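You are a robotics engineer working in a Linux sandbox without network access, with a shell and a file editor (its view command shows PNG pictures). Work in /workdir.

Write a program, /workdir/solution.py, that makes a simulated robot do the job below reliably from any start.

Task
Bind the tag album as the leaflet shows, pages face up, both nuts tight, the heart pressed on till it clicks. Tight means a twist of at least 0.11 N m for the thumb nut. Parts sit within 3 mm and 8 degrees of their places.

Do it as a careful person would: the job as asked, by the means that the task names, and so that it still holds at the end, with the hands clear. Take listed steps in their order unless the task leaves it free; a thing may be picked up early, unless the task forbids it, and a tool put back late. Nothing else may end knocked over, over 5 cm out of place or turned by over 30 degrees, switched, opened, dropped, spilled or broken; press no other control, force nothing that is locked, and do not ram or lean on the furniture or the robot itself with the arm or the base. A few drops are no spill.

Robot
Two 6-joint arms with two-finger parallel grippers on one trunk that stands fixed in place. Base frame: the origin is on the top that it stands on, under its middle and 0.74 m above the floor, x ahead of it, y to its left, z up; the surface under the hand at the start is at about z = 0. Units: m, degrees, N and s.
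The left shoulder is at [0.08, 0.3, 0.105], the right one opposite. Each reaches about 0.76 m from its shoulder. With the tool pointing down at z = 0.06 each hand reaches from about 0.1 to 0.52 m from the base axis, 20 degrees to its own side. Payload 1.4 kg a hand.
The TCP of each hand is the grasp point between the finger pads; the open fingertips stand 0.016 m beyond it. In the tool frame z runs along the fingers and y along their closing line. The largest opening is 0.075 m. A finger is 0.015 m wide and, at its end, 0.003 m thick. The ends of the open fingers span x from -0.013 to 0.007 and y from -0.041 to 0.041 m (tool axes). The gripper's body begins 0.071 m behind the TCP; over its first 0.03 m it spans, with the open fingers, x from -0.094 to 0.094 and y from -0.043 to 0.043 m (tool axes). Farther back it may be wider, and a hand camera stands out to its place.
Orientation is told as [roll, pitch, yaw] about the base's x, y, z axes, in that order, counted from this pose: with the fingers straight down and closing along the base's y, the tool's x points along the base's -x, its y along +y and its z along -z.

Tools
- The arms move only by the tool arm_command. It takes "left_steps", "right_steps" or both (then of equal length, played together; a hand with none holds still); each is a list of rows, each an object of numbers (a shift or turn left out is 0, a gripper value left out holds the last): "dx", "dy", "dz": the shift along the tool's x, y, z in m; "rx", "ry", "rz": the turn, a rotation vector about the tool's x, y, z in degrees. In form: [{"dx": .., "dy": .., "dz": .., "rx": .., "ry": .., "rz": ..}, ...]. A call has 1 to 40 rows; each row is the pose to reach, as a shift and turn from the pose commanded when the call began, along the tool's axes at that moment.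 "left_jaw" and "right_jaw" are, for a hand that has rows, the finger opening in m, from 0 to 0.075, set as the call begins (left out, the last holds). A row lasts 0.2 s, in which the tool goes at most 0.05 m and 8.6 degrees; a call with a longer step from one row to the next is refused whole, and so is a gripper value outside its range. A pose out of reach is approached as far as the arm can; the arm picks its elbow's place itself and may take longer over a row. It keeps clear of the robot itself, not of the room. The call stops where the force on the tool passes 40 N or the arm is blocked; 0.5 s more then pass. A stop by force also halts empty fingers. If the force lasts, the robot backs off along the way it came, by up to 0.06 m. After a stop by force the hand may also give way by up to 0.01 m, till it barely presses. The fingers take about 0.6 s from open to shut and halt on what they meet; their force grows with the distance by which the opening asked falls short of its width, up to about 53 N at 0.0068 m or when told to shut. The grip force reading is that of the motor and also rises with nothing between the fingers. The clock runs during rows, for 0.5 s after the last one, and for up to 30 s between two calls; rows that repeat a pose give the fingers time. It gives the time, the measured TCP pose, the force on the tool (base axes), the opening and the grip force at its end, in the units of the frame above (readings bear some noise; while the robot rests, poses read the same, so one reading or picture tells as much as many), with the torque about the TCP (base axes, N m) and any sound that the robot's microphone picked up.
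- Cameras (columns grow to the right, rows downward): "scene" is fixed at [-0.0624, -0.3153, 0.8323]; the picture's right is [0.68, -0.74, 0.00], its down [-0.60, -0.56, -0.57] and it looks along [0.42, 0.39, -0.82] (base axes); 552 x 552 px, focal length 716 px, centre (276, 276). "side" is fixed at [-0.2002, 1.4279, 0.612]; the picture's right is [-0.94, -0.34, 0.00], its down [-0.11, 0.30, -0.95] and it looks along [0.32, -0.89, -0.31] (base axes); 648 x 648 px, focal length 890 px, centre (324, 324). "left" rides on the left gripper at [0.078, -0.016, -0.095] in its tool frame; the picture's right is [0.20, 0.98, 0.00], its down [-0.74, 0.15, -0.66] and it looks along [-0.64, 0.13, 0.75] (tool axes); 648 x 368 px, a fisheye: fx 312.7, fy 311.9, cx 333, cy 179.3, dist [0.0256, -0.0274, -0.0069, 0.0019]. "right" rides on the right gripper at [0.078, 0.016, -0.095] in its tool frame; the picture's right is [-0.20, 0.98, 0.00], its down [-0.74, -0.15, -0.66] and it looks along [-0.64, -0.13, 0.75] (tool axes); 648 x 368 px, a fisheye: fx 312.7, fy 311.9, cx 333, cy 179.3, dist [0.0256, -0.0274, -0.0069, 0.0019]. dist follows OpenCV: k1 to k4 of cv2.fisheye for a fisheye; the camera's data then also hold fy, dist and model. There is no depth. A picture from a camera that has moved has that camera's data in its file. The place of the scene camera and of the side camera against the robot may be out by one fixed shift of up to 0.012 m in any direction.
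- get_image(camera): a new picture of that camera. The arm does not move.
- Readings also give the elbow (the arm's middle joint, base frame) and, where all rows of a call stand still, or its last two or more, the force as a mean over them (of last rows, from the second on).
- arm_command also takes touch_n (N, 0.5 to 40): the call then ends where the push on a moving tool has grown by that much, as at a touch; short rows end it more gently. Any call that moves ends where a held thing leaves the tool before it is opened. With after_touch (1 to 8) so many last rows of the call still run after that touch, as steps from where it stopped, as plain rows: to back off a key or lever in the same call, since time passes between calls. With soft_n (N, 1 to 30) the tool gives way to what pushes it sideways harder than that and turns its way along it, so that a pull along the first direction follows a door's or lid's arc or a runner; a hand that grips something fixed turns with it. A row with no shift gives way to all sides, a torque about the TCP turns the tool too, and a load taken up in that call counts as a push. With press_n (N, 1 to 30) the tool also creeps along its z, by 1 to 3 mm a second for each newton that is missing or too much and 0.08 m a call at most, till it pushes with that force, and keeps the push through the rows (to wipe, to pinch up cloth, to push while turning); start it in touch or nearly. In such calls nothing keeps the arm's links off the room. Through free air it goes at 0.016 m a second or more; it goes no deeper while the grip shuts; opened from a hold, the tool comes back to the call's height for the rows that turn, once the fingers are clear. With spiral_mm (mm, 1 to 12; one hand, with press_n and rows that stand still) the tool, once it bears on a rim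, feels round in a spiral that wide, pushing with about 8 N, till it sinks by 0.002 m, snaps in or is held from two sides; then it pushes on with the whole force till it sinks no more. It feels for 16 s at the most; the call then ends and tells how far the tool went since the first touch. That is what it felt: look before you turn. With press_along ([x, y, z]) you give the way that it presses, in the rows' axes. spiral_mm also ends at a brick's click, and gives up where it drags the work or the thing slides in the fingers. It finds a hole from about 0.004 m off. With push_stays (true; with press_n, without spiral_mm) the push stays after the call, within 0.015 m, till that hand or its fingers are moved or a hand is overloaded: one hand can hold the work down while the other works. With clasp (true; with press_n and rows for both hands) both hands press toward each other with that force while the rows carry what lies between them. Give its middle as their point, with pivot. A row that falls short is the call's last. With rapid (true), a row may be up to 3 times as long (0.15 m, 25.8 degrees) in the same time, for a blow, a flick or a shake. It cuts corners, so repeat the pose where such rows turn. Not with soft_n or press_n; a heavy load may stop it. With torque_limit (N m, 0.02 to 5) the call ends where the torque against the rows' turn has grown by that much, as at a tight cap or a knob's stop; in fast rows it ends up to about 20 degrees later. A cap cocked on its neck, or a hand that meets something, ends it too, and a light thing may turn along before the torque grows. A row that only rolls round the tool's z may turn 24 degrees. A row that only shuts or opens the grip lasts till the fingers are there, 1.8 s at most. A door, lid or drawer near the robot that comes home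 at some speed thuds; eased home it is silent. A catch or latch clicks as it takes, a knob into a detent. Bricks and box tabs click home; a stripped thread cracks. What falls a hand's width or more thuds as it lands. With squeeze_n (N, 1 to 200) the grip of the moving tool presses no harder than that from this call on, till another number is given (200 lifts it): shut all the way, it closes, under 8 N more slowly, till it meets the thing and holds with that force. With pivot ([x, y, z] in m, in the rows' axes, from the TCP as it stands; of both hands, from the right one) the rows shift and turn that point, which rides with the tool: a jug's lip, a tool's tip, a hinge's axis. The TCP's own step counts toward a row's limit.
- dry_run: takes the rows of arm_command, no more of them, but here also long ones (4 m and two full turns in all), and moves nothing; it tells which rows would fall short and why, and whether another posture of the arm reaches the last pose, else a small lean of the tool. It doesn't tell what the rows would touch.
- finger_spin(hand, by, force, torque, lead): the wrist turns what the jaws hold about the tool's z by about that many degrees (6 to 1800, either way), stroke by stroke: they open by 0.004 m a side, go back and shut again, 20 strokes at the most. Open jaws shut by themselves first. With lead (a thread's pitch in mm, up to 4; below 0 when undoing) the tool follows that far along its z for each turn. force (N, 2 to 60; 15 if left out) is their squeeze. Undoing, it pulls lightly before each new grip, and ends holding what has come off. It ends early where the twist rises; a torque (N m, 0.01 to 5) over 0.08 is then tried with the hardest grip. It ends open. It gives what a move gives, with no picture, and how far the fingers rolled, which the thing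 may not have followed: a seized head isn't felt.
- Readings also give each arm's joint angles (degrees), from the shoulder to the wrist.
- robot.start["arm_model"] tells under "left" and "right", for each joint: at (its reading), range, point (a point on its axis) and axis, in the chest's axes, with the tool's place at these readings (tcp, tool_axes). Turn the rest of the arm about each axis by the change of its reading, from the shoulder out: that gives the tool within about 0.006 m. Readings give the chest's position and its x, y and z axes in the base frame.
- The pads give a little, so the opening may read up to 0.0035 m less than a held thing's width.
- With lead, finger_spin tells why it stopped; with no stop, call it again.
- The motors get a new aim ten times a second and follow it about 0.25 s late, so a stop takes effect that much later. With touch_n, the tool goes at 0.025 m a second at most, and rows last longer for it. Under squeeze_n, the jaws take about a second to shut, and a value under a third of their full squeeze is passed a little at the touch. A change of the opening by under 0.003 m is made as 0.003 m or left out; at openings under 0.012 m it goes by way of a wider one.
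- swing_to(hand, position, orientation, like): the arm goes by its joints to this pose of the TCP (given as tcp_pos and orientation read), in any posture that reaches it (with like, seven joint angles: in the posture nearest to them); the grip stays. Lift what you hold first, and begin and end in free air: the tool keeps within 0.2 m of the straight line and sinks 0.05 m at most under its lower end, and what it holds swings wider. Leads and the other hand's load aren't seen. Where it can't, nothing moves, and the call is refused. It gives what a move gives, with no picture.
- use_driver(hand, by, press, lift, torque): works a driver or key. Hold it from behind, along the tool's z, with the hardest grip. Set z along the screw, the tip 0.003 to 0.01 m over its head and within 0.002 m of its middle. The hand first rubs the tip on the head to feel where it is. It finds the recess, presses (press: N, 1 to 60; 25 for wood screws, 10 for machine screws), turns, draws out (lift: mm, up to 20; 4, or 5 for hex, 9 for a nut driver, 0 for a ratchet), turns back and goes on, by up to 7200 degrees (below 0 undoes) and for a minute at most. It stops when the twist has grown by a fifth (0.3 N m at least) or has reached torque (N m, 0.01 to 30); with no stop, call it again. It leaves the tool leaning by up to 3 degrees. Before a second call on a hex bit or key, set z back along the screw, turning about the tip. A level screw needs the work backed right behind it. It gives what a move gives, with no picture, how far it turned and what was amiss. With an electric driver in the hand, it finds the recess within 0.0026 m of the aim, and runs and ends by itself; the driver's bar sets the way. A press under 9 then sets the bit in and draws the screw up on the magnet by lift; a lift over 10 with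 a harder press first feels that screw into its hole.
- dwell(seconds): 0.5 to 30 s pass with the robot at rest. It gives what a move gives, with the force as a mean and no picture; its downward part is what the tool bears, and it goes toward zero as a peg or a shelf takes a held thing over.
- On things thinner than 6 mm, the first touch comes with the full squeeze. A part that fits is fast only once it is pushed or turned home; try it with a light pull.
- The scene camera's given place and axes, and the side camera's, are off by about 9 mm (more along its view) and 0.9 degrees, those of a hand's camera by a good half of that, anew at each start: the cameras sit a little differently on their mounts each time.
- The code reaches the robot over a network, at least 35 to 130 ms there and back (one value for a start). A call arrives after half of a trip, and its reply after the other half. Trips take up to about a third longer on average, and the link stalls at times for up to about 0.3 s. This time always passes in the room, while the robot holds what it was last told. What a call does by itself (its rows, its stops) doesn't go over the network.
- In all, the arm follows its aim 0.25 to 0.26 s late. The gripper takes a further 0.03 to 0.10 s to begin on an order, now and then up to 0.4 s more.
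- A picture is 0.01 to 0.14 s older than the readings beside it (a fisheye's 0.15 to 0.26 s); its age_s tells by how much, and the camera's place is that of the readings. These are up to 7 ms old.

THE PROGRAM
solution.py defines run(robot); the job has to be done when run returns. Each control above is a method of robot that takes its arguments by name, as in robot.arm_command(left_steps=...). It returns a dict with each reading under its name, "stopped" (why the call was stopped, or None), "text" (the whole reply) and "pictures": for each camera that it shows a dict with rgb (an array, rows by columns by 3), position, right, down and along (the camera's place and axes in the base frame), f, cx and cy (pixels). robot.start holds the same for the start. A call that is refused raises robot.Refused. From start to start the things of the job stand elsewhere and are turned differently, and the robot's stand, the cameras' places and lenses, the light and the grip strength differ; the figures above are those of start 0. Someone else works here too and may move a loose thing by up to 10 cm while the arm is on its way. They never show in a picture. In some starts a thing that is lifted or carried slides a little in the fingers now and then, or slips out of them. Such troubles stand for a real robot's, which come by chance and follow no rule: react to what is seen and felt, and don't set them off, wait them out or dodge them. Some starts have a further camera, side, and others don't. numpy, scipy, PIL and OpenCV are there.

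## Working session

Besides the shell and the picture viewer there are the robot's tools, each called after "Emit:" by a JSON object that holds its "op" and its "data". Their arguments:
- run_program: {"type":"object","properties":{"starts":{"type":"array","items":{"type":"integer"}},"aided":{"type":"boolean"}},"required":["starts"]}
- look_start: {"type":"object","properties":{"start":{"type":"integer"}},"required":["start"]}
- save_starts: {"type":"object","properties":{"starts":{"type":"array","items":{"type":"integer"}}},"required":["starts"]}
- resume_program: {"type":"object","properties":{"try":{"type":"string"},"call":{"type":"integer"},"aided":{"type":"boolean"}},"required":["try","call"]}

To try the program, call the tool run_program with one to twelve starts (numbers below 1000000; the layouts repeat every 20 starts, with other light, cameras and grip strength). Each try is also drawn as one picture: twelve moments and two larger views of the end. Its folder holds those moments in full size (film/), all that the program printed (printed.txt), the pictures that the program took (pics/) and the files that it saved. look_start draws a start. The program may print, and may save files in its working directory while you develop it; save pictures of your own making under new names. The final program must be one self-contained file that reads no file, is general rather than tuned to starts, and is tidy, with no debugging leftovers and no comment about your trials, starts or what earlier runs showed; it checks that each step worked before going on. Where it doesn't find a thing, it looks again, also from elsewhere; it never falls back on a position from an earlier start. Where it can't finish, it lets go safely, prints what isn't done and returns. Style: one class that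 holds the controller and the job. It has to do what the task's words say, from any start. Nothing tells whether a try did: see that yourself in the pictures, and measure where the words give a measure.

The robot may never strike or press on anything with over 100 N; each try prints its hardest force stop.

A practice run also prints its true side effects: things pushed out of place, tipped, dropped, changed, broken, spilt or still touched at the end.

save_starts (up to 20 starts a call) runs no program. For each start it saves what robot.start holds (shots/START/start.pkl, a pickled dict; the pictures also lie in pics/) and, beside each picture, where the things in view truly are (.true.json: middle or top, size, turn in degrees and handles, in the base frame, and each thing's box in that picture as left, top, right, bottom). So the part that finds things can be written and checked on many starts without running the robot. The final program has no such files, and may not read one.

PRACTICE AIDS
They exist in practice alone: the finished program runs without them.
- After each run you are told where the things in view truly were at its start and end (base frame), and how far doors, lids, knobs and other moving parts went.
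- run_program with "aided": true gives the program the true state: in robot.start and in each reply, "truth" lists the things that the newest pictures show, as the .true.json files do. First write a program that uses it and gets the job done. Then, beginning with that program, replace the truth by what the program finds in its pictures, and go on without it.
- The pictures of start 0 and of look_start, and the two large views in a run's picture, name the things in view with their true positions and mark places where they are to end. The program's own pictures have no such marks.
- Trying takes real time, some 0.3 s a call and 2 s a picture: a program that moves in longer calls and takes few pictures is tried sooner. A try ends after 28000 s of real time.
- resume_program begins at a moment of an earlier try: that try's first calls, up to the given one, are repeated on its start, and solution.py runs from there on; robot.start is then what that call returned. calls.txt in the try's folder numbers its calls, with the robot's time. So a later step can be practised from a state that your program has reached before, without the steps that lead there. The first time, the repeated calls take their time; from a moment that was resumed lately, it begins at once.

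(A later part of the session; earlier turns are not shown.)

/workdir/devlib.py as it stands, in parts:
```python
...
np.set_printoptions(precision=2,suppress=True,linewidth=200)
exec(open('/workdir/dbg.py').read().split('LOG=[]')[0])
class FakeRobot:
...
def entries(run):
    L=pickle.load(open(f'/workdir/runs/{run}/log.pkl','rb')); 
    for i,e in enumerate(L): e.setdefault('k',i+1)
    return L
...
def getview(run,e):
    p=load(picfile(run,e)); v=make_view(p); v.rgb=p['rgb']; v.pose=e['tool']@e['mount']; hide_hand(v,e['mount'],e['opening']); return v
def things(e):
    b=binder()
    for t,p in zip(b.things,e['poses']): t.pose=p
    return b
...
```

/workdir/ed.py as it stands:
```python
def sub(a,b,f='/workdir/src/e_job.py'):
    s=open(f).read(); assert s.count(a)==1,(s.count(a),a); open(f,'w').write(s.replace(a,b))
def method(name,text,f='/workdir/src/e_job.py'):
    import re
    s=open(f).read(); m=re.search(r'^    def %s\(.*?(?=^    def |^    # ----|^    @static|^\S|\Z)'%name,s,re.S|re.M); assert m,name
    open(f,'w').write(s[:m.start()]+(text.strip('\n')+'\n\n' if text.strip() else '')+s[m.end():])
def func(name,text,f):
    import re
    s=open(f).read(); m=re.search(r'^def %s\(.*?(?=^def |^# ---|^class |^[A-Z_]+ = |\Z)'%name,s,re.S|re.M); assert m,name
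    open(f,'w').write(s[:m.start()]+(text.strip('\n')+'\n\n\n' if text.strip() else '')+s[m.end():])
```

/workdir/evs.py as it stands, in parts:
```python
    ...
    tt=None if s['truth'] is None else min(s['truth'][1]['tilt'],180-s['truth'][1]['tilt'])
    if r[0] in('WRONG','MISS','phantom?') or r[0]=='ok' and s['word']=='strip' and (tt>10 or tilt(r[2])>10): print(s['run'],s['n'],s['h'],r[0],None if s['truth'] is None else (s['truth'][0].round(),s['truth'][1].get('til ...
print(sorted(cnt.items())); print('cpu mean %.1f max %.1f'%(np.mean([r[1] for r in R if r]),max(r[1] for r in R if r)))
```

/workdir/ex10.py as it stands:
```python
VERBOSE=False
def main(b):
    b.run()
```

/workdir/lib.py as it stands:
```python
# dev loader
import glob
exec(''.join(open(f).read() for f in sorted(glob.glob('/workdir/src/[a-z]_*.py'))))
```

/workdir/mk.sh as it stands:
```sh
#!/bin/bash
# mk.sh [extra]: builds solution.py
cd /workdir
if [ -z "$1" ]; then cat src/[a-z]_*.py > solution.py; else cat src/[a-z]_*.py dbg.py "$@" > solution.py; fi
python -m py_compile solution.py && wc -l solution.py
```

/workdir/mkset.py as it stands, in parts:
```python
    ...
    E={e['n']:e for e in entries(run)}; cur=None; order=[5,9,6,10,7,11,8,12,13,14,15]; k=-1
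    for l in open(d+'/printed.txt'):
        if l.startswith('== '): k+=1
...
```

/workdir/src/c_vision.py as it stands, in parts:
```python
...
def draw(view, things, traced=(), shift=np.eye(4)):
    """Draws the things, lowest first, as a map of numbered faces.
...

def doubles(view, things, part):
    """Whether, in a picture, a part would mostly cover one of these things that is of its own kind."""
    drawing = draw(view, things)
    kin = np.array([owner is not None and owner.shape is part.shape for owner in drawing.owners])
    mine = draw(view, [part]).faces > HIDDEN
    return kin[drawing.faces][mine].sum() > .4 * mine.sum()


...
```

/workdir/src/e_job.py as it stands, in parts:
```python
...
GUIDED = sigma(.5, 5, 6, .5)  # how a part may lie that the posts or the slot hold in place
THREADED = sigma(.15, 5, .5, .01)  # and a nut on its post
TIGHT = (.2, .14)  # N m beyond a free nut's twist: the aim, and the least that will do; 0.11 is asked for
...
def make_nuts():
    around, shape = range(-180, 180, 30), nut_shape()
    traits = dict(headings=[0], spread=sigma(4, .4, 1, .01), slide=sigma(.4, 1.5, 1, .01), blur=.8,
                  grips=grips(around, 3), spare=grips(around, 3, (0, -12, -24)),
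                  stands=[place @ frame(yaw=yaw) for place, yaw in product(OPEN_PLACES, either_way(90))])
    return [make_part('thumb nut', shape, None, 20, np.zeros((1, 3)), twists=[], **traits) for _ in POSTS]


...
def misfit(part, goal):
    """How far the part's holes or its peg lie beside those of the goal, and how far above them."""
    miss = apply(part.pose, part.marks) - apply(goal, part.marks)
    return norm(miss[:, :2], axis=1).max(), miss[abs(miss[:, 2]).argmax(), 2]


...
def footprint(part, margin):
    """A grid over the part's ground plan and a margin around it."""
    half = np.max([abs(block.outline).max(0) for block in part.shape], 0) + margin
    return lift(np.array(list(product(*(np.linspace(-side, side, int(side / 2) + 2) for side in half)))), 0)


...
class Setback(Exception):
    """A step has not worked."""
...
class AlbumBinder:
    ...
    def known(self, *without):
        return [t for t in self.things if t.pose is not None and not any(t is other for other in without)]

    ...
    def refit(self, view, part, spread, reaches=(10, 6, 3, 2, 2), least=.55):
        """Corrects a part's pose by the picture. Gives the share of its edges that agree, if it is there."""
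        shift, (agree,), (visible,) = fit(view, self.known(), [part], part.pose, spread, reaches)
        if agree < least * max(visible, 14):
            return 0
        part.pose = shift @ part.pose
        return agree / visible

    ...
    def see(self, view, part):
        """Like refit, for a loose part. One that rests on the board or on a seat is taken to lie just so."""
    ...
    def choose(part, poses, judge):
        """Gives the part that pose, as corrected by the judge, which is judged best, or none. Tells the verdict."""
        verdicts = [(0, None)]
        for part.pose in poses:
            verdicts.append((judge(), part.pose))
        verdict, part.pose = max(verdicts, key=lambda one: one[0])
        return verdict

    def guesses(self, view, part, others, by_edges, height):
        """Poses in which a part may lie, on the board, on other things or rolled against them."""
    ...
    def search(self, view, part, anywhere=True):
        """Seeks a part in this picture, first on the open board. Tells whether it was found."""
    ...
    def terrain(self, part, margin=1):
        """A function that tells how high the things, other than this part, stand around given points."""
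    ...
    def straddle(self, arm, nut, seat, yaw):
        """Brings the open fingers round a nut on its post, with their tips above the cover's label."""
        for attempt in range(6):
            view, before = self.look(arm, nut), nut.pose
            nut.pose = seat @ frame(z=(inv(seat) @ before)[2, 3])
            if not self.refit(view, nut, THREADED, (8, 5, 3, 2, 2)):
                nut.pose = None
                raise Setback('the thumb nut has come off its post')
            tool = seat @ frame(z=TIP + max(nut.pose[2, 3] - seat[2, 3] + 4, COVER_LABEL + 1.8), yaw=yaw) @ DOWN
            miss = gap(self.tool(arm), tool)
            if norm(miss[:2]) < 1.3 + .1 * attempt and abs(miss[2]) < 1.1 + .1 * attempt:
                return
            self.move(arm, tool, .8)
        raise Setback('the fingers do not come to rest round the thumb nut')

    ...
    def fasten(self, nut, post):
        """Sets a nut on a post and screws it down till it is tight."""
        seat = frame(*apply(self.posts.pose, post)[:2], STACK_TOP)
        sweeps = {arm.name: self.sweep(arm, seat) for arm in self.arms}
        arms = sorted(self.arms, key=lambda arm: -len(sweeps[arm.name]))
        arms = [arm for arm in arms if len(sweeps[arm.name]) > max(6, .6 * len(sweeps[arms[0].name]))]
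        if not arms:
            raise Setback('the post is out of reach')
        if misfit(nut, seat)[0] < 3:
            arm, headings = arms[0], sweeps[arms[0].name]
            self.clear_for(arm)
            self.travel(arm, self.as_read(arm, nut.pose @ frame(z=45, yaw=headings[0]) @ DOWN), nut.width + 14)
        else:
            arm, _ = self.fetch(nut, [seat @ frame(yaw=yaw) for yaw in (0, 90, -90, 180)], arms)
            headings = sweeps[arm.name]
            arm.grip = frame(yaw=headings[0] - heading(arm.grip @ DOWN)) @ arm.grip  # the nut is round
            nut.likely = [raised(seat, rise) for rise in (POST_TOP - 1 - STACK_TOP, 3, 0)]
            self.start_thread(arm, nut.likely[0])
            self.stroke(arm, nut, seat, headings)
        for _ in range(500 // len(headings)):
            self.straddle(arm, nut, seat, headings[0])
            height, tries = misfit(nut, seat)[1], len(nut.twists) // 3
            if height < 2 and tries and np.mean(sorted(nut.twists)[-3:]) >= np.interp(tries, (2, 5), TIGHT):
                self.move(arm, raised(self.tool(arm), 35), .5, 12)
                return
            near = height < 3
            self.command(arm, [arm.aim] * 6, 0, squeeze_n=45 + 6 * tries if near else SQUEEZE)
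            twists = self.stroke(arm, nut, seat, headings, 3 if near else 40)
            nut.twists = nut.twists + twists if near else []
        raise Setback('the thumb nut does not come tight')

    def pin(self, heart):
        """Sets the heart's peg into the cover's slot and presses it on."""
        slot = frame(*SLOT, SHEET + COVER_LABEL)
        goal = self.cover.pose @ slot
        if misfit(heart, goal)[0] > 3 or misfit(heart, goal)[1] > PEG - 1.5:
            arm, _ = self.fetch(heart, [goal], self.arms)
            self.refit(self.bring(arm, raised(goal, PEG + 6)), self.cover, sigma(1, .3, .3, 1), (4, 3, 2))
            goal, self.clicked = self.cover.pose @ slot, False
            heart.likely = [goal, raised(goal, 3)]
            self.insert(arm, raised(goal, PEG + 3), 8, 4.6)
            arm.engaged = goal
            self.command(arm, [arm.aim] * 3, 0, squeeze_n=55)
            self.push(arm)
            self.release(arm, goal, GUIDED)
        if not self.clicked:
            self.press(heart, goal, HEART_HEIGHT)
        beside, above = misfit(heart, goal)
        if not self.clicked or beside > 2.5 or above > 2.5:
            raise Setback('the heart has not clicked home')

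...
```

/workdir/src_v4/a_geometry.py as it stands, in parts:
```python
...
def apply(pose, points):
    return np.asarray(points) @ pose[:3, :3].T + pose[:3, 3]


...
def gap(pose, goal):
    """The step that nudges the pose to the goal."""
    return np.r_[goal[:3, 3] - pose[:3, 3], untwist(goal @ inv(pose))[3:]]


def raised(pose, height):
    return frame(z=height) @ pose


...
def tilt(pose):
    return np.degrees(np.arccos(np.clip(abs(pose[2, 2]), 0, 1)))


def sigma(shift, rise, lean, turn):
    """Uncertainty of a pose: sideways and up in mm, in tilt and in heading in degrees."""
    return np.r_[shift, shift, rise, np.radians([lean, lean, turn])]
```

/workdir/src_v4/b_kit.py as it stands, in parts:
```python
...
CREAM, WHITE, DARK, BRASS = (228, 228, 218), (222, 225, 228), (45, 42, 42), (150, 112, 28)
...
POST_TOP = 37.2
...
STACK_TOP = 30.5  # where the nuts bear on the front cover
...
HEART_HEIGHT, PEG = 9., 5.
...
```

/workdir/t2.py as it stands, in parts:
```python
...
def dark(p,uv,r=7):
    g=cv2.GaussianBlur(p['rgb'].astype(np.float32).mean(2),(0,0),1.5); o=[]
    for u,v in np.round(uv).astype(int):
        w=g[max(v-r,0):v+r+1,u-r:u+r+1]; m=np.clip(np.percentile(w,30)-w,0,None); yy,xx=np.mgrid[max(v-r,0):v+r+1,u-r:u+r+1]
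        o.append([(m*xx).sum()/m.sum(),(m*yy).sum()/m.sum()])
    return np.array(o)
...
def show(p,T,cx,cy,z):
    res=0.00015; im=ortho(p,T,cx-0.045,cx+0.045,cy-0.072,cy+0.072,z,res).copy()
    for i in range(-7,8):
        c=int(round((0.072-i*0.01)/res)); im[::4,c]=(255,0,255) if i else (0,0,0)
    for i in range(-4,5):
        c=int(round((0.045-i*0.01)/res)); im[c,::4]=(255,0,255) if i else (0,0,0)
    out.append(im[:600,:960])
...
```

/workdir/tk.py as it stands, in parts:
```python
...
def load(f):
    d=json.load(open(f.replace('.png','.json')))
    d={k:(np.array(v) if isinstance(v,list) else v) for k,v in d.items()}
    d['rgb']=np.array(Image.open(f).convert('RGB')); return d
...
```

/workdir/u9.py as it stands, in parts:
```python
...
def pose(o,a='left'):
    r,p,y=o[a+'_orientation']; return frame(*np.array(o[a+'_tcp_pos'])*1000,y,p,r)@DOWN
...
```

```bash
cd /workdir; cat > v5.py <<'EOF'
from devlib import *
import sys
S=[s for s in pickle.load(open('set.pkl','rb')) if s['word']=='strip' and s['truth'] is not None and not (s['run']=='037_start9' and s['n']>345)]
def ratio(v,b,t):
    d=draw(v,b.known()); mine=np.array([o is t for o in d.owners]); dark=mine&(d.colours.max(1)<60); top=mine&(d.colours.min(1)>200)
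    g=v.image.mean(2); a=g[dark[d.faces]]; c=g[top[d.faces]]
    return (len(a),round(float(np.percentile(a,30)/np.median(c)),2),round(float(np.median(a)/np.median(c)),2)) if len(a) else None
for s in S[::2]+[s for s in S if (s['run'],s['n']) in (('040_start26',305),('040_start26',327),('040_start26',329),('037_start9',341),('037_start0',204),('037_start0',291))]:
    e={e['n']:e for e in entries(s['run'])}[s['n']]
    try: v=getview(s['run'],e)
    except Exception: continue
    b=things(e); t=b.things[s['h']]; t.pose=None; c=s['truth'][0]
    if b.search(v,t): print(s['run'],s['n'],'err',(apply(t.pose,[0,0,2])-c).round(),'share %.2f'%b.refit(v,t,.1*t.spread,(2,)),ratio(v,b,t))
EOF
OMP_NUM_THREADS=1 python v5.py
```

```text
033_start3 203 err [-2.  2.  6.] share 0.92 (153, 0.42, 0.49)
033_start6 88 err [ 0.  0. -1.] share 0.94 (47, 0.58, 0.72)
033_start6 106 err [ 0.  0. -1.] share 0.93 (46, 0.58, 0.66)
036_start3 23 err [-0. -1. -0.] share 1.00 (119, 0.44, 0.55)
037_start0 27 err [1. 1. 1.] share 0.65 (128, 0.64, 0.79)
037_start0 121 err [-0.  0. -1.] share 0.95 (72, 0.55, 0.69)
037_start0 208 err [-0. -0. -0.] share 0.98 (305, 0.33, 0.38)
037_start0 291 err [ 2. -5. -6.] share 0.97 (84, 0.43, 0.59)
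037_start9 122 err [-0. -4. -6.] share 0.99 (97, 0.34, 0.47)
037_start9 341 err [  70. -182.    8.] share 0.65 (71, 0.94, 0.99)
038_start10 32 err [ 1.  1. -3.] share 1.00 (105, 0.41, 0.58)
038_start11 30 err [-0. -1. -2.] share 1.00 (67, 0.43, 0.55)
039_start10 29 err [ 0.  0. -0.] share 0.98 (145, 0.35, 0.44)
039_start10 149 err [ 0.  1. -3.] share 1.00 (159, 0.25, 0.44)
039_start10 245 err [ 0.  0. -2.] share 1.00 (156, 0.26, 0.45)
039_start10 326 err [ 2.  0. -4.] share 1.00 (157, 0.24, 0.4)
039_start11 29 err [ 1. -0. -2.] share 0.98 (136, 0.5, 0.6)
039_start11 112 err [ 1. -1. -4.] share 1.00 (144, 0.36, 0.49)
039_start12 27 err [ 1. -1. -2.] share 1.00 (139, 0.33, 0.52)
039_start12 46 err [ 1. -1. -2.] share 1.00 (142, 0.36, 0.5)
039_start12 67 err [ 1. -1. -3.] share 1.00 (132, 0.41, 0.55)
039_start12 154 err [ 0. -0. -0.] share 0.97 (150, 0.31, 0.45)
039_start12 272 err [ 1.  0. -1.] share 0.97 (131, 0.53, 0.64)
039_start12 423 err [-1. -0. -0.] share 0.98 (130, 0.51, 0.63)
040_start26 299 err [ 0. -2. -1.] share 0.84 (48, 0.68, 0.77)
040_start26 305 err [  80. -141.   12.] share 0.66 (16, 0.88, 0.9)
040_start26 324 err [-0. -0. -1.] share 0.72 (89, 0.58, 0.68)
040_start26 329 err [  80. -142.   12.] share 0.70 (20, 0.9, 0.91)
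037_start0 204 err [ 1. -6. -6.] share 0.96 (77, 0.5, 0.59)
037_start0 291 err [ 2. -5. -6.] share 0.97 (84, 0.43, 0.59)
037_start9 341 err [  70. -182.    8.] share 0.65 (71, 0.94, 0.99)
040_start26 305 err [  80. -141.   12.] share 0.66 (16, 0.88, 0.9)
040_start26 327 err [  80. -141.   12.] share 0.72 (19, 0.87, 0.91)
040_start26 329 err [  80. -142.   12.] share 0.70 (20, 0.9, 0.91)
```

```bash
cd /workdir; cat > /tmp/e1.py <<'EOF'
from ed import *
V='/workdir/src/c_vision.py'
sub('''def doubles(view, things, part):''','''def lacks_holes(view, things, part):
    """Whether the picture is not dark where a part's holes should show."""
    drawing, light = draw(view, things), view.image.mean(2)
    mine = np.array([owner is part for owner in drawing.owners])
    hole, whole = (light[faces[drawing.faces]] for faces in (mine & (drawing.colours == DARK).all(1), mine))
    return len(hole) > 0 and np.percentile(hole, 30) > .8 * np.median(whole)


def doubles(view, things, part):''',V)
method('search','''
    def likelihood(self, view, part, height):
        """Corrects a part's guessed pose, and tells how well that explains the picture and rests on something."""
        share = self.see(view, part)
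        base = apply(part.pose, footprint(part, -1))
        room = base[:, 2] - height(base)
        if share:
            share -= .15 * lacks_holes(view, self.known(), part)
        if share < .62 or np.percentile(room, 40) < -2.5 or room.min() > 4:
            return 0
        if part.pose[0, 3] > 156 or doubles(view, self.known(part), part):
            return 0
        share -= .02 * np.clip(-np.percentile(room, 8), 0, 4) + .04 * (tilt(part.pose @ inv(part.rest)) > 12)
        return share * .8 ** sum(norm(gap(pose, part.pose)[:3]) < 3 for pose in part.missed)

    def search(self, view, part, anywhere=True):
        """Seeks a part in this picture, first on the open board. Tells whether it was found."""
        height, verdict, poses = self.terrain(part), 0, part.likely
        ways = [(self.known(part, self.board), False), (self.known(part), True), ([], False)]
        for others, by_edges in ways if anywhere else ways[:1]:
            if verdict < .85:
                poses = poses + [part.pose] * (part.pose is not None) + self.guesses(view, part, others, by_edges, height)
                verdict, poses = self.choose(part, poses, lambda: self.likelihood(view, part, height)), []
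        part.glimpsed = True
        return verdict > 0
''')
# nut
sub('''THREADED = sigma(.15, 5, .5, .01)''','''THREADED = sigma(.45, 5, .5, .01)''')
sub('''            if not self.refit(view, nut, THREADED, (8, 5, 3, 2, 2)):
                nut.pose = None
                raise Setback('the thumb nut has come off its post')
''','''            if self.refit(view, nut, THREADED, (8, 5, 3, 2, 2), .5):
                nut.started |= misfit(nut, seat)[1] < 4.5
            elif not nut.started:
                nut.pose = None
                raise Setback('the thumb nut has come off its post')
''')
sub('''twists=[], **traits)''','''twists=[], started=False, **traits)''')
sub('''        if misfit(nut, seat)[0] < 3:
            arm, headings''','''        if nut.started or misfit(nut, seat)[0] < 4:
            arm, headings''')
sub('''            nut.likely = [raised(seat, rise) for rise in (POST_TOP - 1 - STACK_TOP, 3, 0)]
''','''            nut.likely = [raised(seat, POST_TOP - 1 - STACK_TOP)]
''')
sub('''            height, tries = misfit(nut, seat)[1], len(nut.twists) // 3
            if height < 2 and tries and''','''            near, tries = misfit(nut, seat)[1] < 3.4, len(nut.twists) // 3
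            if near and tries and''')
sub('''            near = height < 3
''','')
# heart
sub('''        if misfit(heart, goal)[0] > 3 or misfit(heart, goal)[1] > PEG - 1.5:
''','''        beside, above = misfit(heart, goal)
        if beside > 4 or not self.clicked and (beside > 3 or above > PEG - 1.5):
''')
sub('''        beside, above = misfit(heart, goal)
        if not self.clicked or beside > 2.5 or above > 2.5:
''','''        if not self.clicked or misfit(heart, goal)[0] > 4:
''')
s=open('evs.py').read()
s=s.replace(" or r[0]=='ok' and s['word']=='strip' and (tt>10 or tilt(r[2])>10)","")
open('evs.py','w').write(s)
EOF
python /tmp/e1.py; ./mk.sh ex10.py; OMP_NUM_THREADS=1 OPENBLAS_NUM_THREADS=1 python evs.py
```

```text
1691 solution.py
033_start2 121 10 phantom? None (array([-45.,  -2.,  23.]), -1, 21)
033_start2 123 10 phantom? None (array([-47.,  -1.,  27.]), -1, 13)
033_start2 126 10 phantom? None (array([-48.,   3.,  25.]), -1, 11)
033_start2 128 10 phantom? None (array([-46.,   2.,  26.]), -1, 13)
033_start2 135 10 phantom? None (array([-47.,  -1.,  28.]), -1, 12)
033_start2 142 10 phantom? None (array([-47.,   3.,  25.]), -1, 11)
033_start2 144 10 phantom? None (array([-47.,  -0.,  28.]), -1, 12)
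033_start2 146 10 phantom? None (array([-49.,  15.,  17.]), -1, 8)
033_start2 149 10 phantom? None (array([-46.,  -1.,  24.]), -1, 19)
033_start2 151 10 phantom? None (array([-47.,  -1.,  27.]), -1, 12)
033_start2 156 10 phantom? None (array([-46.,   1.,  26.]), -1, 13)
033_start2 163 10 phantom? None (array([-47.,  -1.,  28.]), -1, 12)
033_start2 170 10 phantom? None (array([-47.,   2.,  26.]), -1, 11)
033_start2 172 10 phantom? None (array([-47.,   0.,  27.]), -1, 12)
033_start2 177 10 phantom? None (array([-46.,  -2.,  24.]), -1, 19)
033_start2 179 10 phantom? None (array([-47.,  -1.,  27.]), -1, 12)
033_start2 182 10 phantom? None (array([-48.,   3.,  25.]), -1, 11)
033_start2 184 10 phantom? None (array([-46.,   2.,  25.]), -1, 13)
033_start2 191 10 phantom? None (array([-47.,  -1.,  28.]), -1, 12)
033_start2 198 10 phantom? None (array([-47.,   6.,  22.]), -1, 9)
033_start2 200 10 phantom? None (array([-47.,  -0.,  28.]), -1, 12)
033_start2 202 10 phantom? None (array([-49.,  15.,  17.]), -1, 8)
033_start2 205 10 phantom? None (array([-45.,  -1.,  24.]), -1, 25)
033_start2 207 10 phantom? None (array([-47.,  -1.,  27.]), -1, 13)
033_start2 210 10 phantom? None (array([-48.,   3.,  25.]), -1, 11)
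033_start2 212 10 phantom? None (array([-46.,   1.,  26.]), -1, 13)
033_start2 219 10 phantom? None (array([-47.,  -1.,  28.]), -1, 13)
033_start2 226 10 phantom? None (array([-47.,   6.,  22.]), -1, 8)
033_start2 228 10 phantom? None (array([-47.,  -0.,  27.]), -1, 12)
033_start2 230 10 phantom? None (array([-49.,  15.,  17.]), -2, 8)
033_start2 233 10 phantom? None (array([-46.,  -1.,  24.]), -1, 19)
033_start2 235 10 phantom? None (array([-47.,  -1.,  27.]), -1, 13)
033_start2 238 10 phantom? None (array([-48.,   3.,  26.]), -1, 11)
033_start2 240 10 phantom? None (array([-46.,   2.,  26.]), -1, 12)
033_start2 247 10 phantom? None (array([-47.,  -1.,  28.]), -1, 12)
033_start2 254 10 phantom? None (array([-47.,   6.,  22.]), -1, 8)
033_start2 256 10 phantom? None (array([-47.,  -0.,  28.]), -1, 12)
033_start2 258 10 phantom? None (array([-49.,  15.,  17.]), -1, 8)
033_start3 203 7 WRONG (array([-15.,   1.,  32.]), 0) (array([-17.,   3.,  36.]), 1, 3)
037_start0 25 5 MISS (array([-55., -77.,   6.]), 28) 
037_start0 473 13 MISS (array([-17.,  39.,  36.]), 180) 
037_start9 318 7 MISS (array([  5., -19.,  10.]), 52) 
037_start9 320 7 MISS (array([  5., -19.,  10.]), 52) 
037_start9 323 7 MISS (array([  5., -19.,  10.]), 52) 
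037_start9 325 7 MISS (array([  5., -19.,  10.]), 52) 
037_start9 328 7 MISS (array([  5., -19.,  10.]), 52) 
037_start9 332 7 MISS (array([  5., -19.,  10.]), 52) 
037_start9 337 7 MISS (array([  5., -19.,  10.]), 52) 
037_start9 339 7 MISS (array([  5., -19.,  10.]), 52) 
037_start9 341 7 MISS (array([  5., -19.,  10.]), 52) 
038_start10 27 5 MISS (array([-23., -21.,   8.]), 169) 
039_start10 472 13 MISS (array([-28.,  21.,  42.]), 0) 
039_start10 492 13 MISS (array([-28.,  21.,  42.]), 0) 
039_start10 652 14 MISS (array([-31., -27.,  42.]), 0) 
039_start10 657 14 MISS (array([-31., -27.,  42.]), 0) 
039_start10 822 15 WRONG (array([-14.,  -4.,  42.]), 90) (array([  6., -17.,   6.]), 136, 26)
039_start10 824 15 MISS (array([-14.,  -4.,  42.]), 90) 
039_start10 827 15 WRONG (array([-14.,  -4.,  42.]), 90) (array([ 0., 17.,  4.]), -37, 25)
039_start12 575 13 MISS (array([-13.,  22.,  40.]), 90) 
039_start12 577 13 MISS (array([-13.,  22.,  40.]), 90) 
039_start12 580 13 WRONG (array([-13.,  22.,  40.]), 90) (array([-13.,  17.,  31.]), 0, 0)
039_start12 590 13 MISS (array([-13.,  22.,  40.]), 90) 
039_start12 600 13 MISS (array([-13.,  22.,  40.]), 90) 
039_start12 610 13 MISS (array([-13.,  22.,  40.]), 90) 
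039_start12 619 13 MISS (array([-13.,  22.,  40.]), 90) 
039_start12 629 13 MISS (array([-13.,  22.,  40.]), 90) 
040_start26 305 8 MISS (array([ 11., -56.,   6.]), 30) 
040_start26 327 8 MISS (array([ 11., -56.,   6.]), 30) 
040_start26 329 8 MISS (array([ 11., -56.,   6.]), 30) 
040_start28 570 15 WRONG (array([132., -53.,   8.]), 26) (array([134., -57.,   1.]), -42, 24)
040_start28 597 15 WRONG (array([132., -53.,   8.]), 26) (array([135., -57.,   1.]), -36, 24)
040_start28 600 15 MISS (array([132., -53.,   8.]), 26) 
[(('front', 'ok'), 5), (('heart', 'MISS'), 2), (('heart', 'WRONG'), 4), (('heart', 'hidden'), 1), (('heart', 'ok'), 4), (('nut', 'MISS'), 12), (('nut', 'WRONG'), 1), (('nut', 'hidden'), 9), (('nut', 'ok'), 33), (('page', 'none-ok'), 22), (('page', 'ok'), 26), (('page', 'phantom?'), 38), (('strip', 'MISS'), 14), (('strip', 'WRONG'), 1), (('strip', 'hidden'), 4), (('strip', 'ok'), 51)]
cpu mean 2.7 max 7.2
```

```bash
cd /workdir; cat > /tmp/e1.py <<'EOF'
from ed import *
sub('''LOG=[]
''','''LOG=[]
import builtins as _bi
_dbg=open('debug.txt','w')
def print(*a):
    _bi.print(*a,file=_dbg,flush=True)
    s=str(a[0]) if a else ''
    if s.startswith(('Setback','Stopping','Not in','The album','Traceback','SHOVE','DROP','PRESS','cpu')):
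        print.n+=1
        if print.n<8 or not s.startswith(('Setback','SHOVE')): _bi.print(*[x[:110] if isinstance(x,str) and not s.startswith('Trace') else x for x in a])
print.n=0
''','/workdir/dbg.py')
EOF
python /tmp/e1.py; ./mk.sh ex10.py; grep -h -B1 "left the tool" runs/0[34]*/printed.txt | grep -E "^TAKE" | cut -c1-50; sed -i "s#open(d+'/printed.txt')#open(d+'/debug.txt' if os.path.exists(d+'/debug.txt') else d+'/printed.txt')#" mkset.py
```

```text
1700 solution.py
TAKE 111 spine strip left 32 [ 0.   0.  17.7] [-90
TAKE 124 spine strip left 32 [ 0.   0.  17.7] [-90
TAKE 15 spine strip left 32 [ 0.   0.  17.7] [-90.
TAKE 354 pink page left 65 [-1.   0.  18.5] [-90. 
TAKE 282 spine strip right 32 [-0.   2.9 18.3] [-9
```

Emit:
{"op": "run_program", "data": {"starts": [25,26,30,31,32,33,34,36]}}

```text
start 25: the program ran to its end; ended at 1353 s after 614 calls; force stops 0; side effects: none; picture: runs/041_start25/film.png
truly, at the start (base frame, m): spine strip middle [0.207, 0.005, 0.021], turned 0.0 degrees; album page middle [0.277, 0.32, 0.022], turned -90.0 degrees; spine strip middle [0.207, -0.041, 0.021], turned 0.0 degrees; album page middle [0.177, 0.32, 0.022], turned -90.0 degrees; spine strip middle [0.207, -0.087, 0.021], turned 0.0 degrees; album page middle [0.372, 0.32, 0.022], turned -90.0 degrees; spine strip middle [0.207, -0.133, 0.021], turned 0.0 degrees; album front cover middle [0.367, -0.075, 0.023], turned -90.0 degrees; thumb nut middle [0.389, 0.024, 0.017], turned 120.0 degrees; thumb nut middle [0.405, 0.214, 0.017], turned 19.0 degrees; heart brad middle [0.299, -0.012, 0.018], turned 43.0 degrees; folded teal t-shirt middle [0.232, -0.284, 0.03], turned -89.0 degrees; folded teal t-shirt middle [0.238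, -0.279, 0.01], turned -91.0 degrees; album leaflet middle [0.542, 0.12, 0.133], turned -90.0 degrees; album kit board middle [0.272, 0.12, 0.01], turned -90.0 degrees; album back cover middle [0.237, 0.12, 0.029], turned -90.0 degrees
truly, at the end (base frame, m): spine strip middle [0.256, 0.12, 0.015], turned 90.0 degrees; album page middle [0.237, 0.12, 0.021], turned -90.0 degrees; spine strip middle [0.256, 0.121, 0.022], turned 89.0 degrees; album page middle [0.238, 0.12, 0.028], turned -90.0 degrees; spine strip middle [0.256, 0.12, 0.029], turned 90.0 degrees; album page middle [0.237, 0.12, 0.035], turned -90.0 degrees; spine strip middle [0.256, 0.119, 0.036], turned 90.0 degrees; album front cover middle [0.237, 0.12, 0.043], turned -90.0 degrees; thumb nut middle [0.256, 0.08, 0.047], turned 113.0 degrees; thumb nut middle [0.256, 0.16, 0.047], turned -11.0 degrees; heart brad middle [0.229, 0.089, 0.049], turned -92.0 degrees; folded teal t-shirt middle [0.232, -0.284, 0.03], turned -89.0 degrees; folded teal t-shirt middle [0.238, -0.279, 0.01], turned -91.0 degrees; yellow t-shirt middle [0.264, 0.533, 0.037], its own corners (two of the hem, then the upper outer ends) [[0.278, 0.484, 0.005], [0.218, 0.502, 0.006], [0.177, 0.531, 0.005], [0.277, 0.568, 0.006]], the middle of its top edge [0.218, 0.515, 0.051], 18% lying open; t-shirt basket middle [0.252, 0.53, 0.033], turned 0.0 degrees; album back cover middle [0.237, 0.12, 0.029], turned -90.0 degrees
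Setback: the left arm was stopped: stopped in row 4 (left hand): the held thing left the tool; the commanded p
The album is bound.
cpu 81.363739433 t 1353.4

start 26: the program ran to its end; ended at 1564 s after 694 calls; force stops 0; side effects: none; picture: runs/041_start26/film.png
truly, at the start (base frame, m): spine strip middle [0.307, -0.145, 0.021], turned 0.0 degrees; album page middle [0.377, 0.17, 0.022], turned -90.0 degrees; spine strip middle [0.307, -0.191, 0.021], turned 0.0 degrees; album page middle [0.277, 0.17, 0.022], turned -90.0 degrees; spine strip middle [0.307, -0.237, 0.021], turned 0.0 degrees; album page middle [0.472, 0.17, 0.022], turned -90.0 degrees; spine strip middle [0.307, -0.283, 0.021], turned 0.0 degrees; album front cover middle [0.467, -0.225, 0.023], turned -90.0 degrees; thumb nut middle [0.367, 0.062, 0.017], turned 151.0 degrees; thumb nut middle [0.502, -0.091, 0.017], turned 30.0 degrees; heart brad middle [0.493, -0.045, 0.018], turned 126.0 degrees; yellow t-shirt middle [0.364, 0.383, 0.037], its own corners (two of the hem, then the upper outer ends) [[0.378, 0.334, 0.005], [0.318, 0.352, 0.006], [0.277, 0.381, 0.005], [0.377, 0.418, 0.006]], the middle of its top edge [0.318, 0.365, 0.051], 18% lying open; t-shirt basket middle [0.352, 0.38, 0.033], turned 0.0 degrees; folded teal t-shirt middle [0.332, -0.434, 0.03], turned -89.0 degrees; folded teal t-shirt middle [0.338, -0.429, 0.01], turned -91.0 degrees; album kit board middle [0.372, -0.03, 0.01], turned -90.0 degrees
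truly, at the end (base frame, m): spine strip middle [0.356, -0.03, 0.015], turned 90.0 degrees; album page middle [0.337, -0.03, 0.021], turned -90.0 degrees; spine strip middle [0.356, -0.03, 0.022], turned 90.0 degrees; album page middle [0.337, -0.029, 0.028], turned -90.0 degrees; spine strip middle [0.356, -0.029, 0.029], turned 90.0 degrees; album page middle [0.337, -0.029, 0.035], turned -90.0 degrees; spine strip middle [0.356, -0.03, 0.036], turned 91.0 degrees; album front cover middle [0.337, -0.029, 0.043], turned -90.0 degrees; thumb nut middle [0.356, 0.01, 0.047], turned 161.0 degrees; thumb nut middle [0.356, -0.07, 0.047], turned 91.0 degrees; heart brad middle [0.329, -0.06, 0.049], turned -88.0 degrees; folded teal t-shirt middle [0.332, -0.434, 0.03], turned -89.0 degrees; yellow t-shirt middle [0.364, 0.383, 0.037], its own corners (two of the hem, then the upper outer ends) [[0.378, 0.334, 0.005], [0.318, 0.352, 0.006], [0.277, 0.381, 0.005], [0.377, 0.418, 0.006]], the middle of its top edge [0.318, 0.365, 0.051], 18% lying open; t-shirt basket middle [0.352, 0.38, 0.033], turned 0.0 degrees; folded teal t-shirt middle [0.338, -0.429, 0.01], turned -91.0 degrees; red tape gun middle [0.161, 0.67, 0.029], turned 0.0 degrees
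SHOVE 600 heart
Setback: the heart is out of reach [608].
Setback: a place is out of reach [628].
Setback: a place is out of reach [631].
The album is bound.
cpu 90.250457394 t 1563.9

start 30: the program ran to its end; ended at 1458 s after 586 calls; force stops 0; side effects: none; picture: runs/041_start30/film.png
truly, at the start (base frame, m): spine strip middle [0.257, -0.095, 0.021], turned 0.0 degrees; album page middle [0.327, 0.22, 0.022], turned -90.0 degrees; spine strip middle [0.257, -0.141, 0.021], turned 0.0 degrees; album page middle [0.227, 0.22, 0.022], turned -90.0 degrees; spine strip middle [0.257, -0.187, 0.021], turned 0.0 degrees; album page middle [0.422, 0.22, 0.022], turned -90.0 degrees; spine strip middle [0.257, -0.233, 0.021], turned 0.0 degrees; album front cover middle [0.417, -0.175, 0.023], turned -90.0 degrees; thumb nut middle [0.463, 0.06, 0.017], turned -21.0 degrees; thumb nut middle [0.383, -0.026, 0.017], turned 140.0 degrees; heart brad middle [0.403, 0.083, 0.018], turned 135.0 degrees; folded teal t-shirt middle [0.282, -0.384, 0.03], turned -89.0 degrees; yellow t-shirt middle [0.314, 0.433, 0.037], its own corners (two of the hem, then the upper outer ends) [[0.328, 0.384, 0.005], [0.268, 0.402, 0.006], [0.227, 0.431, 0.005], [0.327, 0.468, 0.006]], the middle of its top edge [0.268, 0.415, 0.051], 18% lying open; folded teal t-shirt middle [0.288, -0.379, 0.01], turned -91.0 degrees; t-shirt basket middle [0.302, 0.43, 0.033], turned 0.0 degrees; album kit board middle [0.322, 0.02, 0.01], turned -90.0 degrees
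truly, at the end (base frame, m): spine strip middle [0.306, 0.02, 0.015], turned 90.0 degrees; album page middle [0.287, 0.02, 0.021], turned -90.0 degrees; spine strip middle [0.306, 0.02, 0.022], turned 90.0 degrees; album page middle [0.287, 0.02, 0.028], turned -90.0 degrees; spine strip middle [0.306, 0.02, 0.029], turned 91.0 degrees; album page middle [0.287, 0.02, 0.035], turned -90.0 degrees; spine strip middle [0.306, 0.02, 0.036], turned 90.0 degrees; album front cover middle [0.287, 0.02, 0.043], turned -90.0 degrees; thumb nut middle [0.306, 0.06, 0.047], turned 9.0 degrees; thumb nut middle [0.306, -0.02, 0.047], turned 178.0 degrees; heart brad middle [0.279, -0.011, 0.049], turned -91.0 degrees; folded teal t-shirt middle [0.282, -0.384, 0.03], turned -89.0 degrees; yellow t-shirt middle [0.314, 0.433, 0.037], its own corners (two of the hem, then the upper outer ends) [[0.328, 0.384, 0.005], [0.268, 0.402, 0.006], [0.227, 0.431, 0.005], [0.327, 0.468, 0.006]], the middle of its top edge [0.268, 0.415, 0.051], 18% lying open; folded teal t-shirt middle [0.288, -0.379, 0.01], turned -91.0 degrees; t-shirt basket middle [0.302, 0.43, 0.033], turned 0.0 degrees; red tape gun middle [0.111, 0.72, 0.029], turned 0.0 degrees
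Setback: the thumb nut is not where it was seen [415].
The album is bound.
cpu 75.891868366 t 1458.3

start 31: the program ran to its end; ended at 1556 s after 654 calls; force stops 0; side effects: none; picture: runs/041_start31/film.png
truly, at the start (base frame, m): spine strip middle [0.307, 0.005, 0.021], turned 0.0 degrees; album page middle [0.377, 0.32, 0.022], turned -90.0 degrees; spine strip middle [0.307, -0.041, 0.021], turned 0.0 degrees; album page middle [0.277, 0.32, 0.022], turned -90.0 degrees; spine strip middle [0.307, -0.087, 0.021], turned 0.0 degrees; album page middle [0.472, 0.32, 0.022], turned -90.0 degrees; spine strip middle [0.307, -0.133, 0.021], turned 0.0 degrees; album front cover middle [0.467, -0.075, 0.023], turned -90.0 degrees; thumb nut middle [0.418, 0.219, 0.017], turned -30.0 degrees; thumb nut middle [0.506, 0.045, 0.017], turned -68.0 degrees; heart brad middle [0.406, -0.055, 0.018], turned -150.0 degrees; folded teal t-shirt middle [0.332, -0.284, 0.03], turned -89.0 degrees; folded teal t-shirt middle [0.338, -0.279, 0.01], turned -91.0 degrees; album kit board middle [0.372, 0.12, 0.01], turned -90.0 degrees; album back cover middle [0.337, 0.12, 0.029], turned -90.0 degrees; yellow t-shirt middle [0.364, 0.533, 0.037], its own corners (two of the hem, then the upper outer ends) [[0.378, 0.484, 0.005], [0.318, 0.502, 0.006], [0.277, 0.531, 0.005], [0.377, 0.568, 0.006]], the middle of its top edge [0.318, 0.515, 0.051], 18% lying open
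truly, at the end (base frame, m): spine strip middle [0.356, 0.12, 0.015], turned -90.0 degrees; album page middle [0.338, 0.12, 0.021], turned -90.0 degrees; spine strip middle [0.356, 0.12, 0.022], turned -91.0 degrees; album page middle [0.337, 0.12, 0.028], turned -91.0 degrees; spine strip middle [0.356, 0.12, 0.029], turned -91.0 degrees; album page middle [0.337, 0.12, 0.035], turned -91.0 degrees; spine strip middle [0.356, 0.12, 0.036], turned -91.0 degrees; album front cover middle [0.337, 0.12, 0.043], turned -91.0 degrees; thumb nut middle [0.356, 0.16, 0.047], turned -22.0 degrees; thumb nut middle [0.356, 0.08, 0.047], turned -31.0 degrees; heart brad middle [0.329, 0.089, 0.049], turned -92.0 degrees; folded teal t-shirt middle [0.332, -0.284, 0.03], turned -89.0 degrees; folded teal t-shirt middle [0.338, -0.279, 0.01], turned -91.0 degrees; yellow t-shirt middle [0.364, 0.533, 0.037], its own corners (two of the hem, then the upper outer ends) [[0.378, 0.484, 0.005], [0.318, 0.502, 0.006], [0.277, 0.531, 0.005], [0.377, 0.568, 0.006]], the middle of its top edge [0.318, 0.515, 0.051], 18% lying open; t-shirt basket middle [0.352, 0.53, 0.033], turned 0.0 degrees; album back cover middle [0.337, 0.12, 0.029], turned -90.0 degrees
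Setback: a place is out of reach [262].
Setback: a place is out of reach [265].
Setback: the left arm was stopped: stopped in row 3 (left hand): the held thing left the tool; the commanded p
The album is bound.
cpu 84.017370722 t 1556.0

start 32: the program ran to its end; ended at 1307 s after 541 calls; force stops 0; side effects: none; picture: runs/041_start32/film.png
truly, at the start (base frame, m): spine strip middle [0.207, 0.005, 0.021], turned 0.0 degrees; album page middle [0.277, 0.32, 0.022], turned -90.0 degrees; spine strip middle [0.207, -0.041, 0.021], turned 0.0 degrees; album page middle [0.177, 0.32, 0.022], turned -90.0 degrees; spine strip middle [0.207, -0.087, 0.021], turned 0.0 degrees; album page middle [0.372, 0.32, 0.022], turned -90.0 degrees; spine strip middle [0.207, -0.133, 0.021], turned 0.0 degrees; album front cover middle [0.367, -0.075, 0.023], turned -90.0 degrees; thumb nut middle [0.354, 0.07, 0.017], turned -90.0 degrees; thumb nut middle [0.307, -0.028, 0.017], turned -145.0 degrees; heart brad middle [0.284, 0.221, 0.018], turned -177.0 degrees; folded teal t-shirt middle [0.232, -0.284, 0.03], turned -89.0 degrees; folded teal t-shirt middle [0.238, -0.279, 0.01], turned -91.0 degrees; album leaflet middle [0.536, 0.104, 0.133], turned -90.0 degrees; album kit board middle [0.272, 0.12, 0.01], turned -90.0 degrees; album back cover middle [0.237, 0.12, 0.029], turned -90.0 degrees
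truly, at the end (base frame, m): spine strip middle [0.256, 0.12, 0.015], turned -90.0 degrees; album page middle [0.237, 0.12, 0.021], turned -90.0 degrees; spine strip middle [0.256, 0.12, 0.022], turned -90.0 degrees; album page middle [0.237, 0.12, 0.028], turned -90.0 degrees; spine strip middle [0.256, 0.12, 0.029], turned -91.0 degrees; album page middle [0.237, 0.12, 0.035], turned -91.0 degrees; spine strip middle [0.256, 0.12, 0.036], turned 90.0 degrees; album front cover middle [0.237, 0.12, 0.043], turned -90.0 degrees; thumb nut middle [0.256, 0.16, 0.047], turned -82.0 degrees; thumb nut middle [0.256, 0.08, 0.047], turned -115.0 degrees; heart brad middle [0.229, 0.089, 0.049], turned -91.0 degrees; folded teal t-shirt middle [0.232, -0.284, 0.03], turned -89.0 degrees; folded teal t-shirt middle [0.238, -0.279, 0.01], turned -91.0 degrees; yellow t-shirt middle [0.264, 0.533, 0.037], its own corners (two of the hem, then the upper outer ends) [[0.278, 0.484, 0.005], [0.218, 0.502, 0.006], [0.177, 0.531, 0.005], [0.277, 0.568, 0.006]], the middle of its top edge [0.218, 0.515, 0.051], 18% lying open; t-shirt basket middle [0.252, 0.53, 0.033], turned 0.0 degrees; album back cover middle [0.237, 0.12, 0.029], turned -90.0 degrees
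The album is bound.
cpu 70.04629967 t 1306.9

start 33: the program ran to its end; ended at 2722 s after 1130 calls; force stops 0; side effects: none; picture: runs/041_start33/film.png
truly, at the start (base frame, m): spine strip middle [0.257, -0.045, 0.021], turned 0.0 degrees; album page middle [0.327, 0.27, 0.022], turned -90.0 degrees; spine strip middle [0.257, -0.091, 0.021], turned 0.0 degrees; album page middle [0.227, 0.27, 0.022], turned -90.0 degrees; spine strip middle [0.257, -0.137, 0.021], turned 0.0 degrees; album page middle [0.422, 0.27, 0.022], turned -90.0 degrees; spine strip middle [0.257, -0.183, 0.021], turned 0.0 degrees; album front cover middle [0.417, -0.125, 0.023], turned -90.0 degrees; thumb nut middle [0.345, -0.084, 0.017], turned -150.0 degrees; thumb nut middle [0.423, 0.1, 0.017], turned 111.0 degrees; heart brad middle [0.383, 0.087, 0.018], turned -80.0 degrees; folded teal t-shirt middle [0.282, -0.334, 0.03], turned -89.0 degrees; folded teal t-shirt middle [0.288, -0.329, 0.01], turned -91.0 degrees; yellow t-shirt middle [0.314, 0.483, 0.037], its own corners (two of the hem, then the upper outer ends) [[0.328, 0.434, 0.005], [0.268, 0.452, 0.006], [0.227, 0.481, 0.005], [0.327, 0.518, 0.006]], the middle of its top edge [0.268, 0.465, 0.051], 18% lying open; t-shirt basket middle [0.302, 0.48, 0.033], turned 0.0 degrees; album kit board middle [0.322, 0.07, 0.01], turned -90.0 degrees
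truly, at the end (base frame, m): spine strip middle [0.306, 0.07, 0.015], turned -90.0 degrees; album page middle [0.287, 0.071, 0.021], turned -90.0 degrees; spine strip middle [0.306, 0.071, 0.022], turned -90.0 degrees; album page middle [0.287, 0.071, 0.028], turned -90.0 degrees; spine strip middle [0.306, 0.07, 0.029], turned 90.0 degrees; album page middle [0.287, 0.071, 0.035], turned -90.0 degrees; spine strip middle [0.306, 0.071, 0.036], turned 90.0 degrees; album front cover middle [0.287, 0.07, 0.043], turned -90.0 degrees; thumb nut middle [0.306, 0.11, 0.047], turned 38.0 degrees; thumb nut middle [0.306, 0.03, 0.047], turned 99.0 degrees; heart brad middle [0.278, 0.039, 0.049], turned -92.0 degrees; folded teal t-shirt middle [0.282, -0.334, 0.03], turned -89.0 degrees; yellow t-shirt middle [0.314, 0.483, 0.037], its own corners (two of the hem, then the upper outer ends) [[0.328, 0.434, 0.005], [0.268, 0.452, 0.006], [0.227, 0.481, 0.005], [0.327, 0.518, 0.006]], the middle of its top edge [0.268, 0.465, 0.051], 18% lying open; folded teal t-shirt middle [0.288, -0.329, 0.01], turned -91.0 degrees; t-shirt basket middle [0.302, 0.48, 0.033], turned 0.0 degrees; album back cover middle [0.287, 0.07, 0.029], turned -90.0 degrees
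Setback: the front cover does not go into its place [298].
Setback: the front cover does not go into its place [343].
Setback: the front cover does not go into its place [405].
Setback: the front cover does not go into its place [461].
Setback: the front cover does not go into its place [517].
Setback: the front cover does not go into its place [571].
Setback: the front cover does not go into its place [615].
The album is bound.
cpu 143.522607066 t 2721.6

start 34: the program ran to its end; ended at 1120 s after 451 calls; force stops 0; side effects: none; picture: runs/041_start34/film.png
truly, at the start (base frame, m): spine strip middle [0.307, 0.005, 0.021], turned 0.0 degrees; album page middle [0.377, 0.32, 0.022], turned -90.0 degrees; spine strip middle [0.307, -0.041, 0.021], turned 0.0 degrees; album page middle [0.277, 0.32, 0.022], turned -90.0 degrees; spine strip middle [0.307, -0.087, 0.021], turned 0.0 degrees; album page middle [0.472, 0.32, 0.022], turned -90.0 degrees; spine strip middle [0.307, -0.133, 0.021], turned 0.0 degrees; album front cover middle [0.467, -0.075, 0.023], turned -90.0 degrees; thumb nut middle [0.39, 0.096, 0.017], turned 5.0 degrees; thumb nut middle [0.511, 0.111, 0.017], turned 96.0 degrees; heart brad middle [0.449, 0.064, 0.018], turned 70.0 degrees; folded teal t-shirt middle [0.332, -0.284, 0.03], turned -89.0 degrees; folded teal t-shirt middle [0.338, -0.279, 0.01], turned -91.0 degrees; album kit board middle [0.372, 0.12, 0.01], turned -90.0 degrees; album back cover middle [0.337, 0.12, 0.029], turned -90.0 degrees; yellow t-shirt middle [0.364, 0.533, 0.037], its own corners (two of the hem, then the upper outer ends) [[0.378, 0.484, 0.005], [0.318, 0.502, 0.006], [0.277, 0.531, 0.005], [0.377, 0.568, 0.006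]], the middle of its top edge [0.318, 0.515, 0.051], 18% lying open
truly, at the end (base frame, m): spine strip middle [0.356, 0.12, 0.015], turned -90.0 degrees; album page middle [0.337, 0.12, 0.021], turned -90.0 degrees; spine strip middle [0.356, 0.12, 0.022], turned -90.0 degrees; album page middle [0.337, 0.119, 0.028], turned -90.0 degrees; spine strip middle [0.355, 0.12, 0.029], turned -90.0 degrees; album page middle [0.337, 0.119, 0.034], turned -90.0 degrees; spine strip middle [0.356, 0.12, 0.036], turned -90.0 degrees; album front cover middle [0.467, -0.075, 0.023], turned -90.0 degrees; thumb nut middle [0.39, 0.096, 0.017], turned 5.0 degrees; thumb nut middle [0.511, 0.111, 0.017], turned 96.0 degrees; heart brad middle [0.449, 0.064, 0.018], turned 70.0 degrees; folded teal t-shirt middle [0.332, -0.284, 0.03], turned -89.0 degrees; folded teal t-shirt middle [0.338, -0.279, 0.01], turned -91.0 degrees; yellow t-shirt middle [0.364, 0.533, 0.037], its own corners (two of the hem, then the upper outer ends) [[0.378, 0.484, 0.005], [0.318, 0.502, 0.006], [0.277, 0.531, 0.005], [0.377, 0.568, 0.006]], the middle of its top edge [0.318, 0.515, 0.051], 18% lying open; t-shirt basket middle [0.352, 0.53, 0.033], turned 0.0 degrees; album back cover middle [0.337, 0.12, 0.029], turned -90.0 degrees
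Setback: a place is out of reach [241].
Setback: a place is out of reach [257].
Setback: a place is out of reach [275].
Setback: a place is out of reach [298].
Setback: the right arm was stopped: stopped in row 4 (right hand): the held thing left the tool; the commanded
Setback: a place is out of reach [335].
Setback: a place is out of reach [351].
Stopping: the front cover could not be put in its place [445].
Not in place: front cover, thumb nut, thumb nut, heart.
cpu 78.340064995 t 1119.8

start 36: the program ran to its end; ended at 1311 s after 529 calls; force stops 0; side effects: none; picture: runs/041_start36/film.png
truly, at the start (base frame, m): spine strip middle [0.257, -0.045, 0.021], turned 0.0 degrees; album page middle [0.327, 0.27, 0.022], turned -90.0 degrees; spine strip middle [0.257, -0.091, 0.021], turned 0.0 degrees; album page middle [0.227, 0.27, 0.022], turned -90.0 degrees; spine strip middle [0.257, -0.137, 0.021], turned 0.0 degrees; album page middle [0.422, 0.27, 0.022], turned -90.0 degrees; spine strip middle [0.257, -0.183, 0.021], turned 0.0 degrees; album front cover middle [0.417, -0.125, 0.023], turned -90.0 degrees; thumb nut middle [0.343, 0.125, 0.017], turned 48.0 degrees; thumb nut middle [0.462, 0.009, 0.017], turned 92.0 degrees; heart brad middle [0.423, 0.116, 0.018], turned -5.0 degrees; folded teal t-shirt middle [0.282, -0.334, 0.03], turned -89.0 degrees; folded teal t-shirt middle [0.288, -0.329, 0.01], turned -91.0 degrees; yellow t-shirt middle [0.314, 0.483, 0.037], its own corners (two of the hem, then the upper outer ends) [[0.328, 0.434, 0.005], [0.268, 0.452, 0.006], [0.227, 0.481, 0.005], [0.327, 0.518, 0.006]], the middle of its top edge [0.268, 0.465, 0.051], 18% lying open; t-shirt basket middle [0.302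, 0.48, 0.033], turned 0.0 degrees; album kit board middle [0.322, 0.07, 0.01], turned -90.0 degrees
truly, at the end (base frame, m): spine strip middle [0.306, 0.07, 0.015], turned -90.0 degrees; album page middle [0.287, 0.071, 0.021], turned -90.0 degrees; spine strip middle [0.306, 0.07, 0.022], turned -90.0 degrees; album page middle [0.287, 0.07, 0.028], turned -91.0 degrees; spine strip middle [0.306, 0.07, 0.029], turned -91.0 degrees; album page middle [0.287, 0.07, 0.035], turned -91.0 degrees; spine strip middle [0.306, 0.07, 0.036], turned 89.0 degrees; album front cover middle [0.287, 0.07, 0.043], turned -91.0 degrees; thumb nut middle [0.306, 0.11, 0.047], turned -37.0 degrees; thumb nut middle [0.306, 0.03, 0.047], turned 112.0 degrees; heart brad middle [0.278, 0.039, 0.049], turned -90.0 degrees; folded teal t-shirt middle [0.282, -0.334, 0.03], turned -89.0 degrees; yellow t-shirt middle [0.314, 0.483, 0.037], its own corners (two of the hem, then the upper outer ends) [[0.328, 0.434, 0.005], [0.268, 0.452, 0.006], [0.227, 0.481, 0.005], [0.327, 0.518, 0.006]], the middle of its top edge [0.268, 0.465, 0.051], 18% lying open; folded teal t-shirt middle [0.288, -0.329, 0.01], turned -91.0 degrees; t-shirt basket middle [0.302, 0.48, 0.033], turned 0.0 degrees; album back cover middle [0.287, 0.07, 0.029], turned -90.0 degrees
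Setback: the thumb nut is not where it was seen [367].
The album is bound.
cpu 74.17535431 t 1311.1
```

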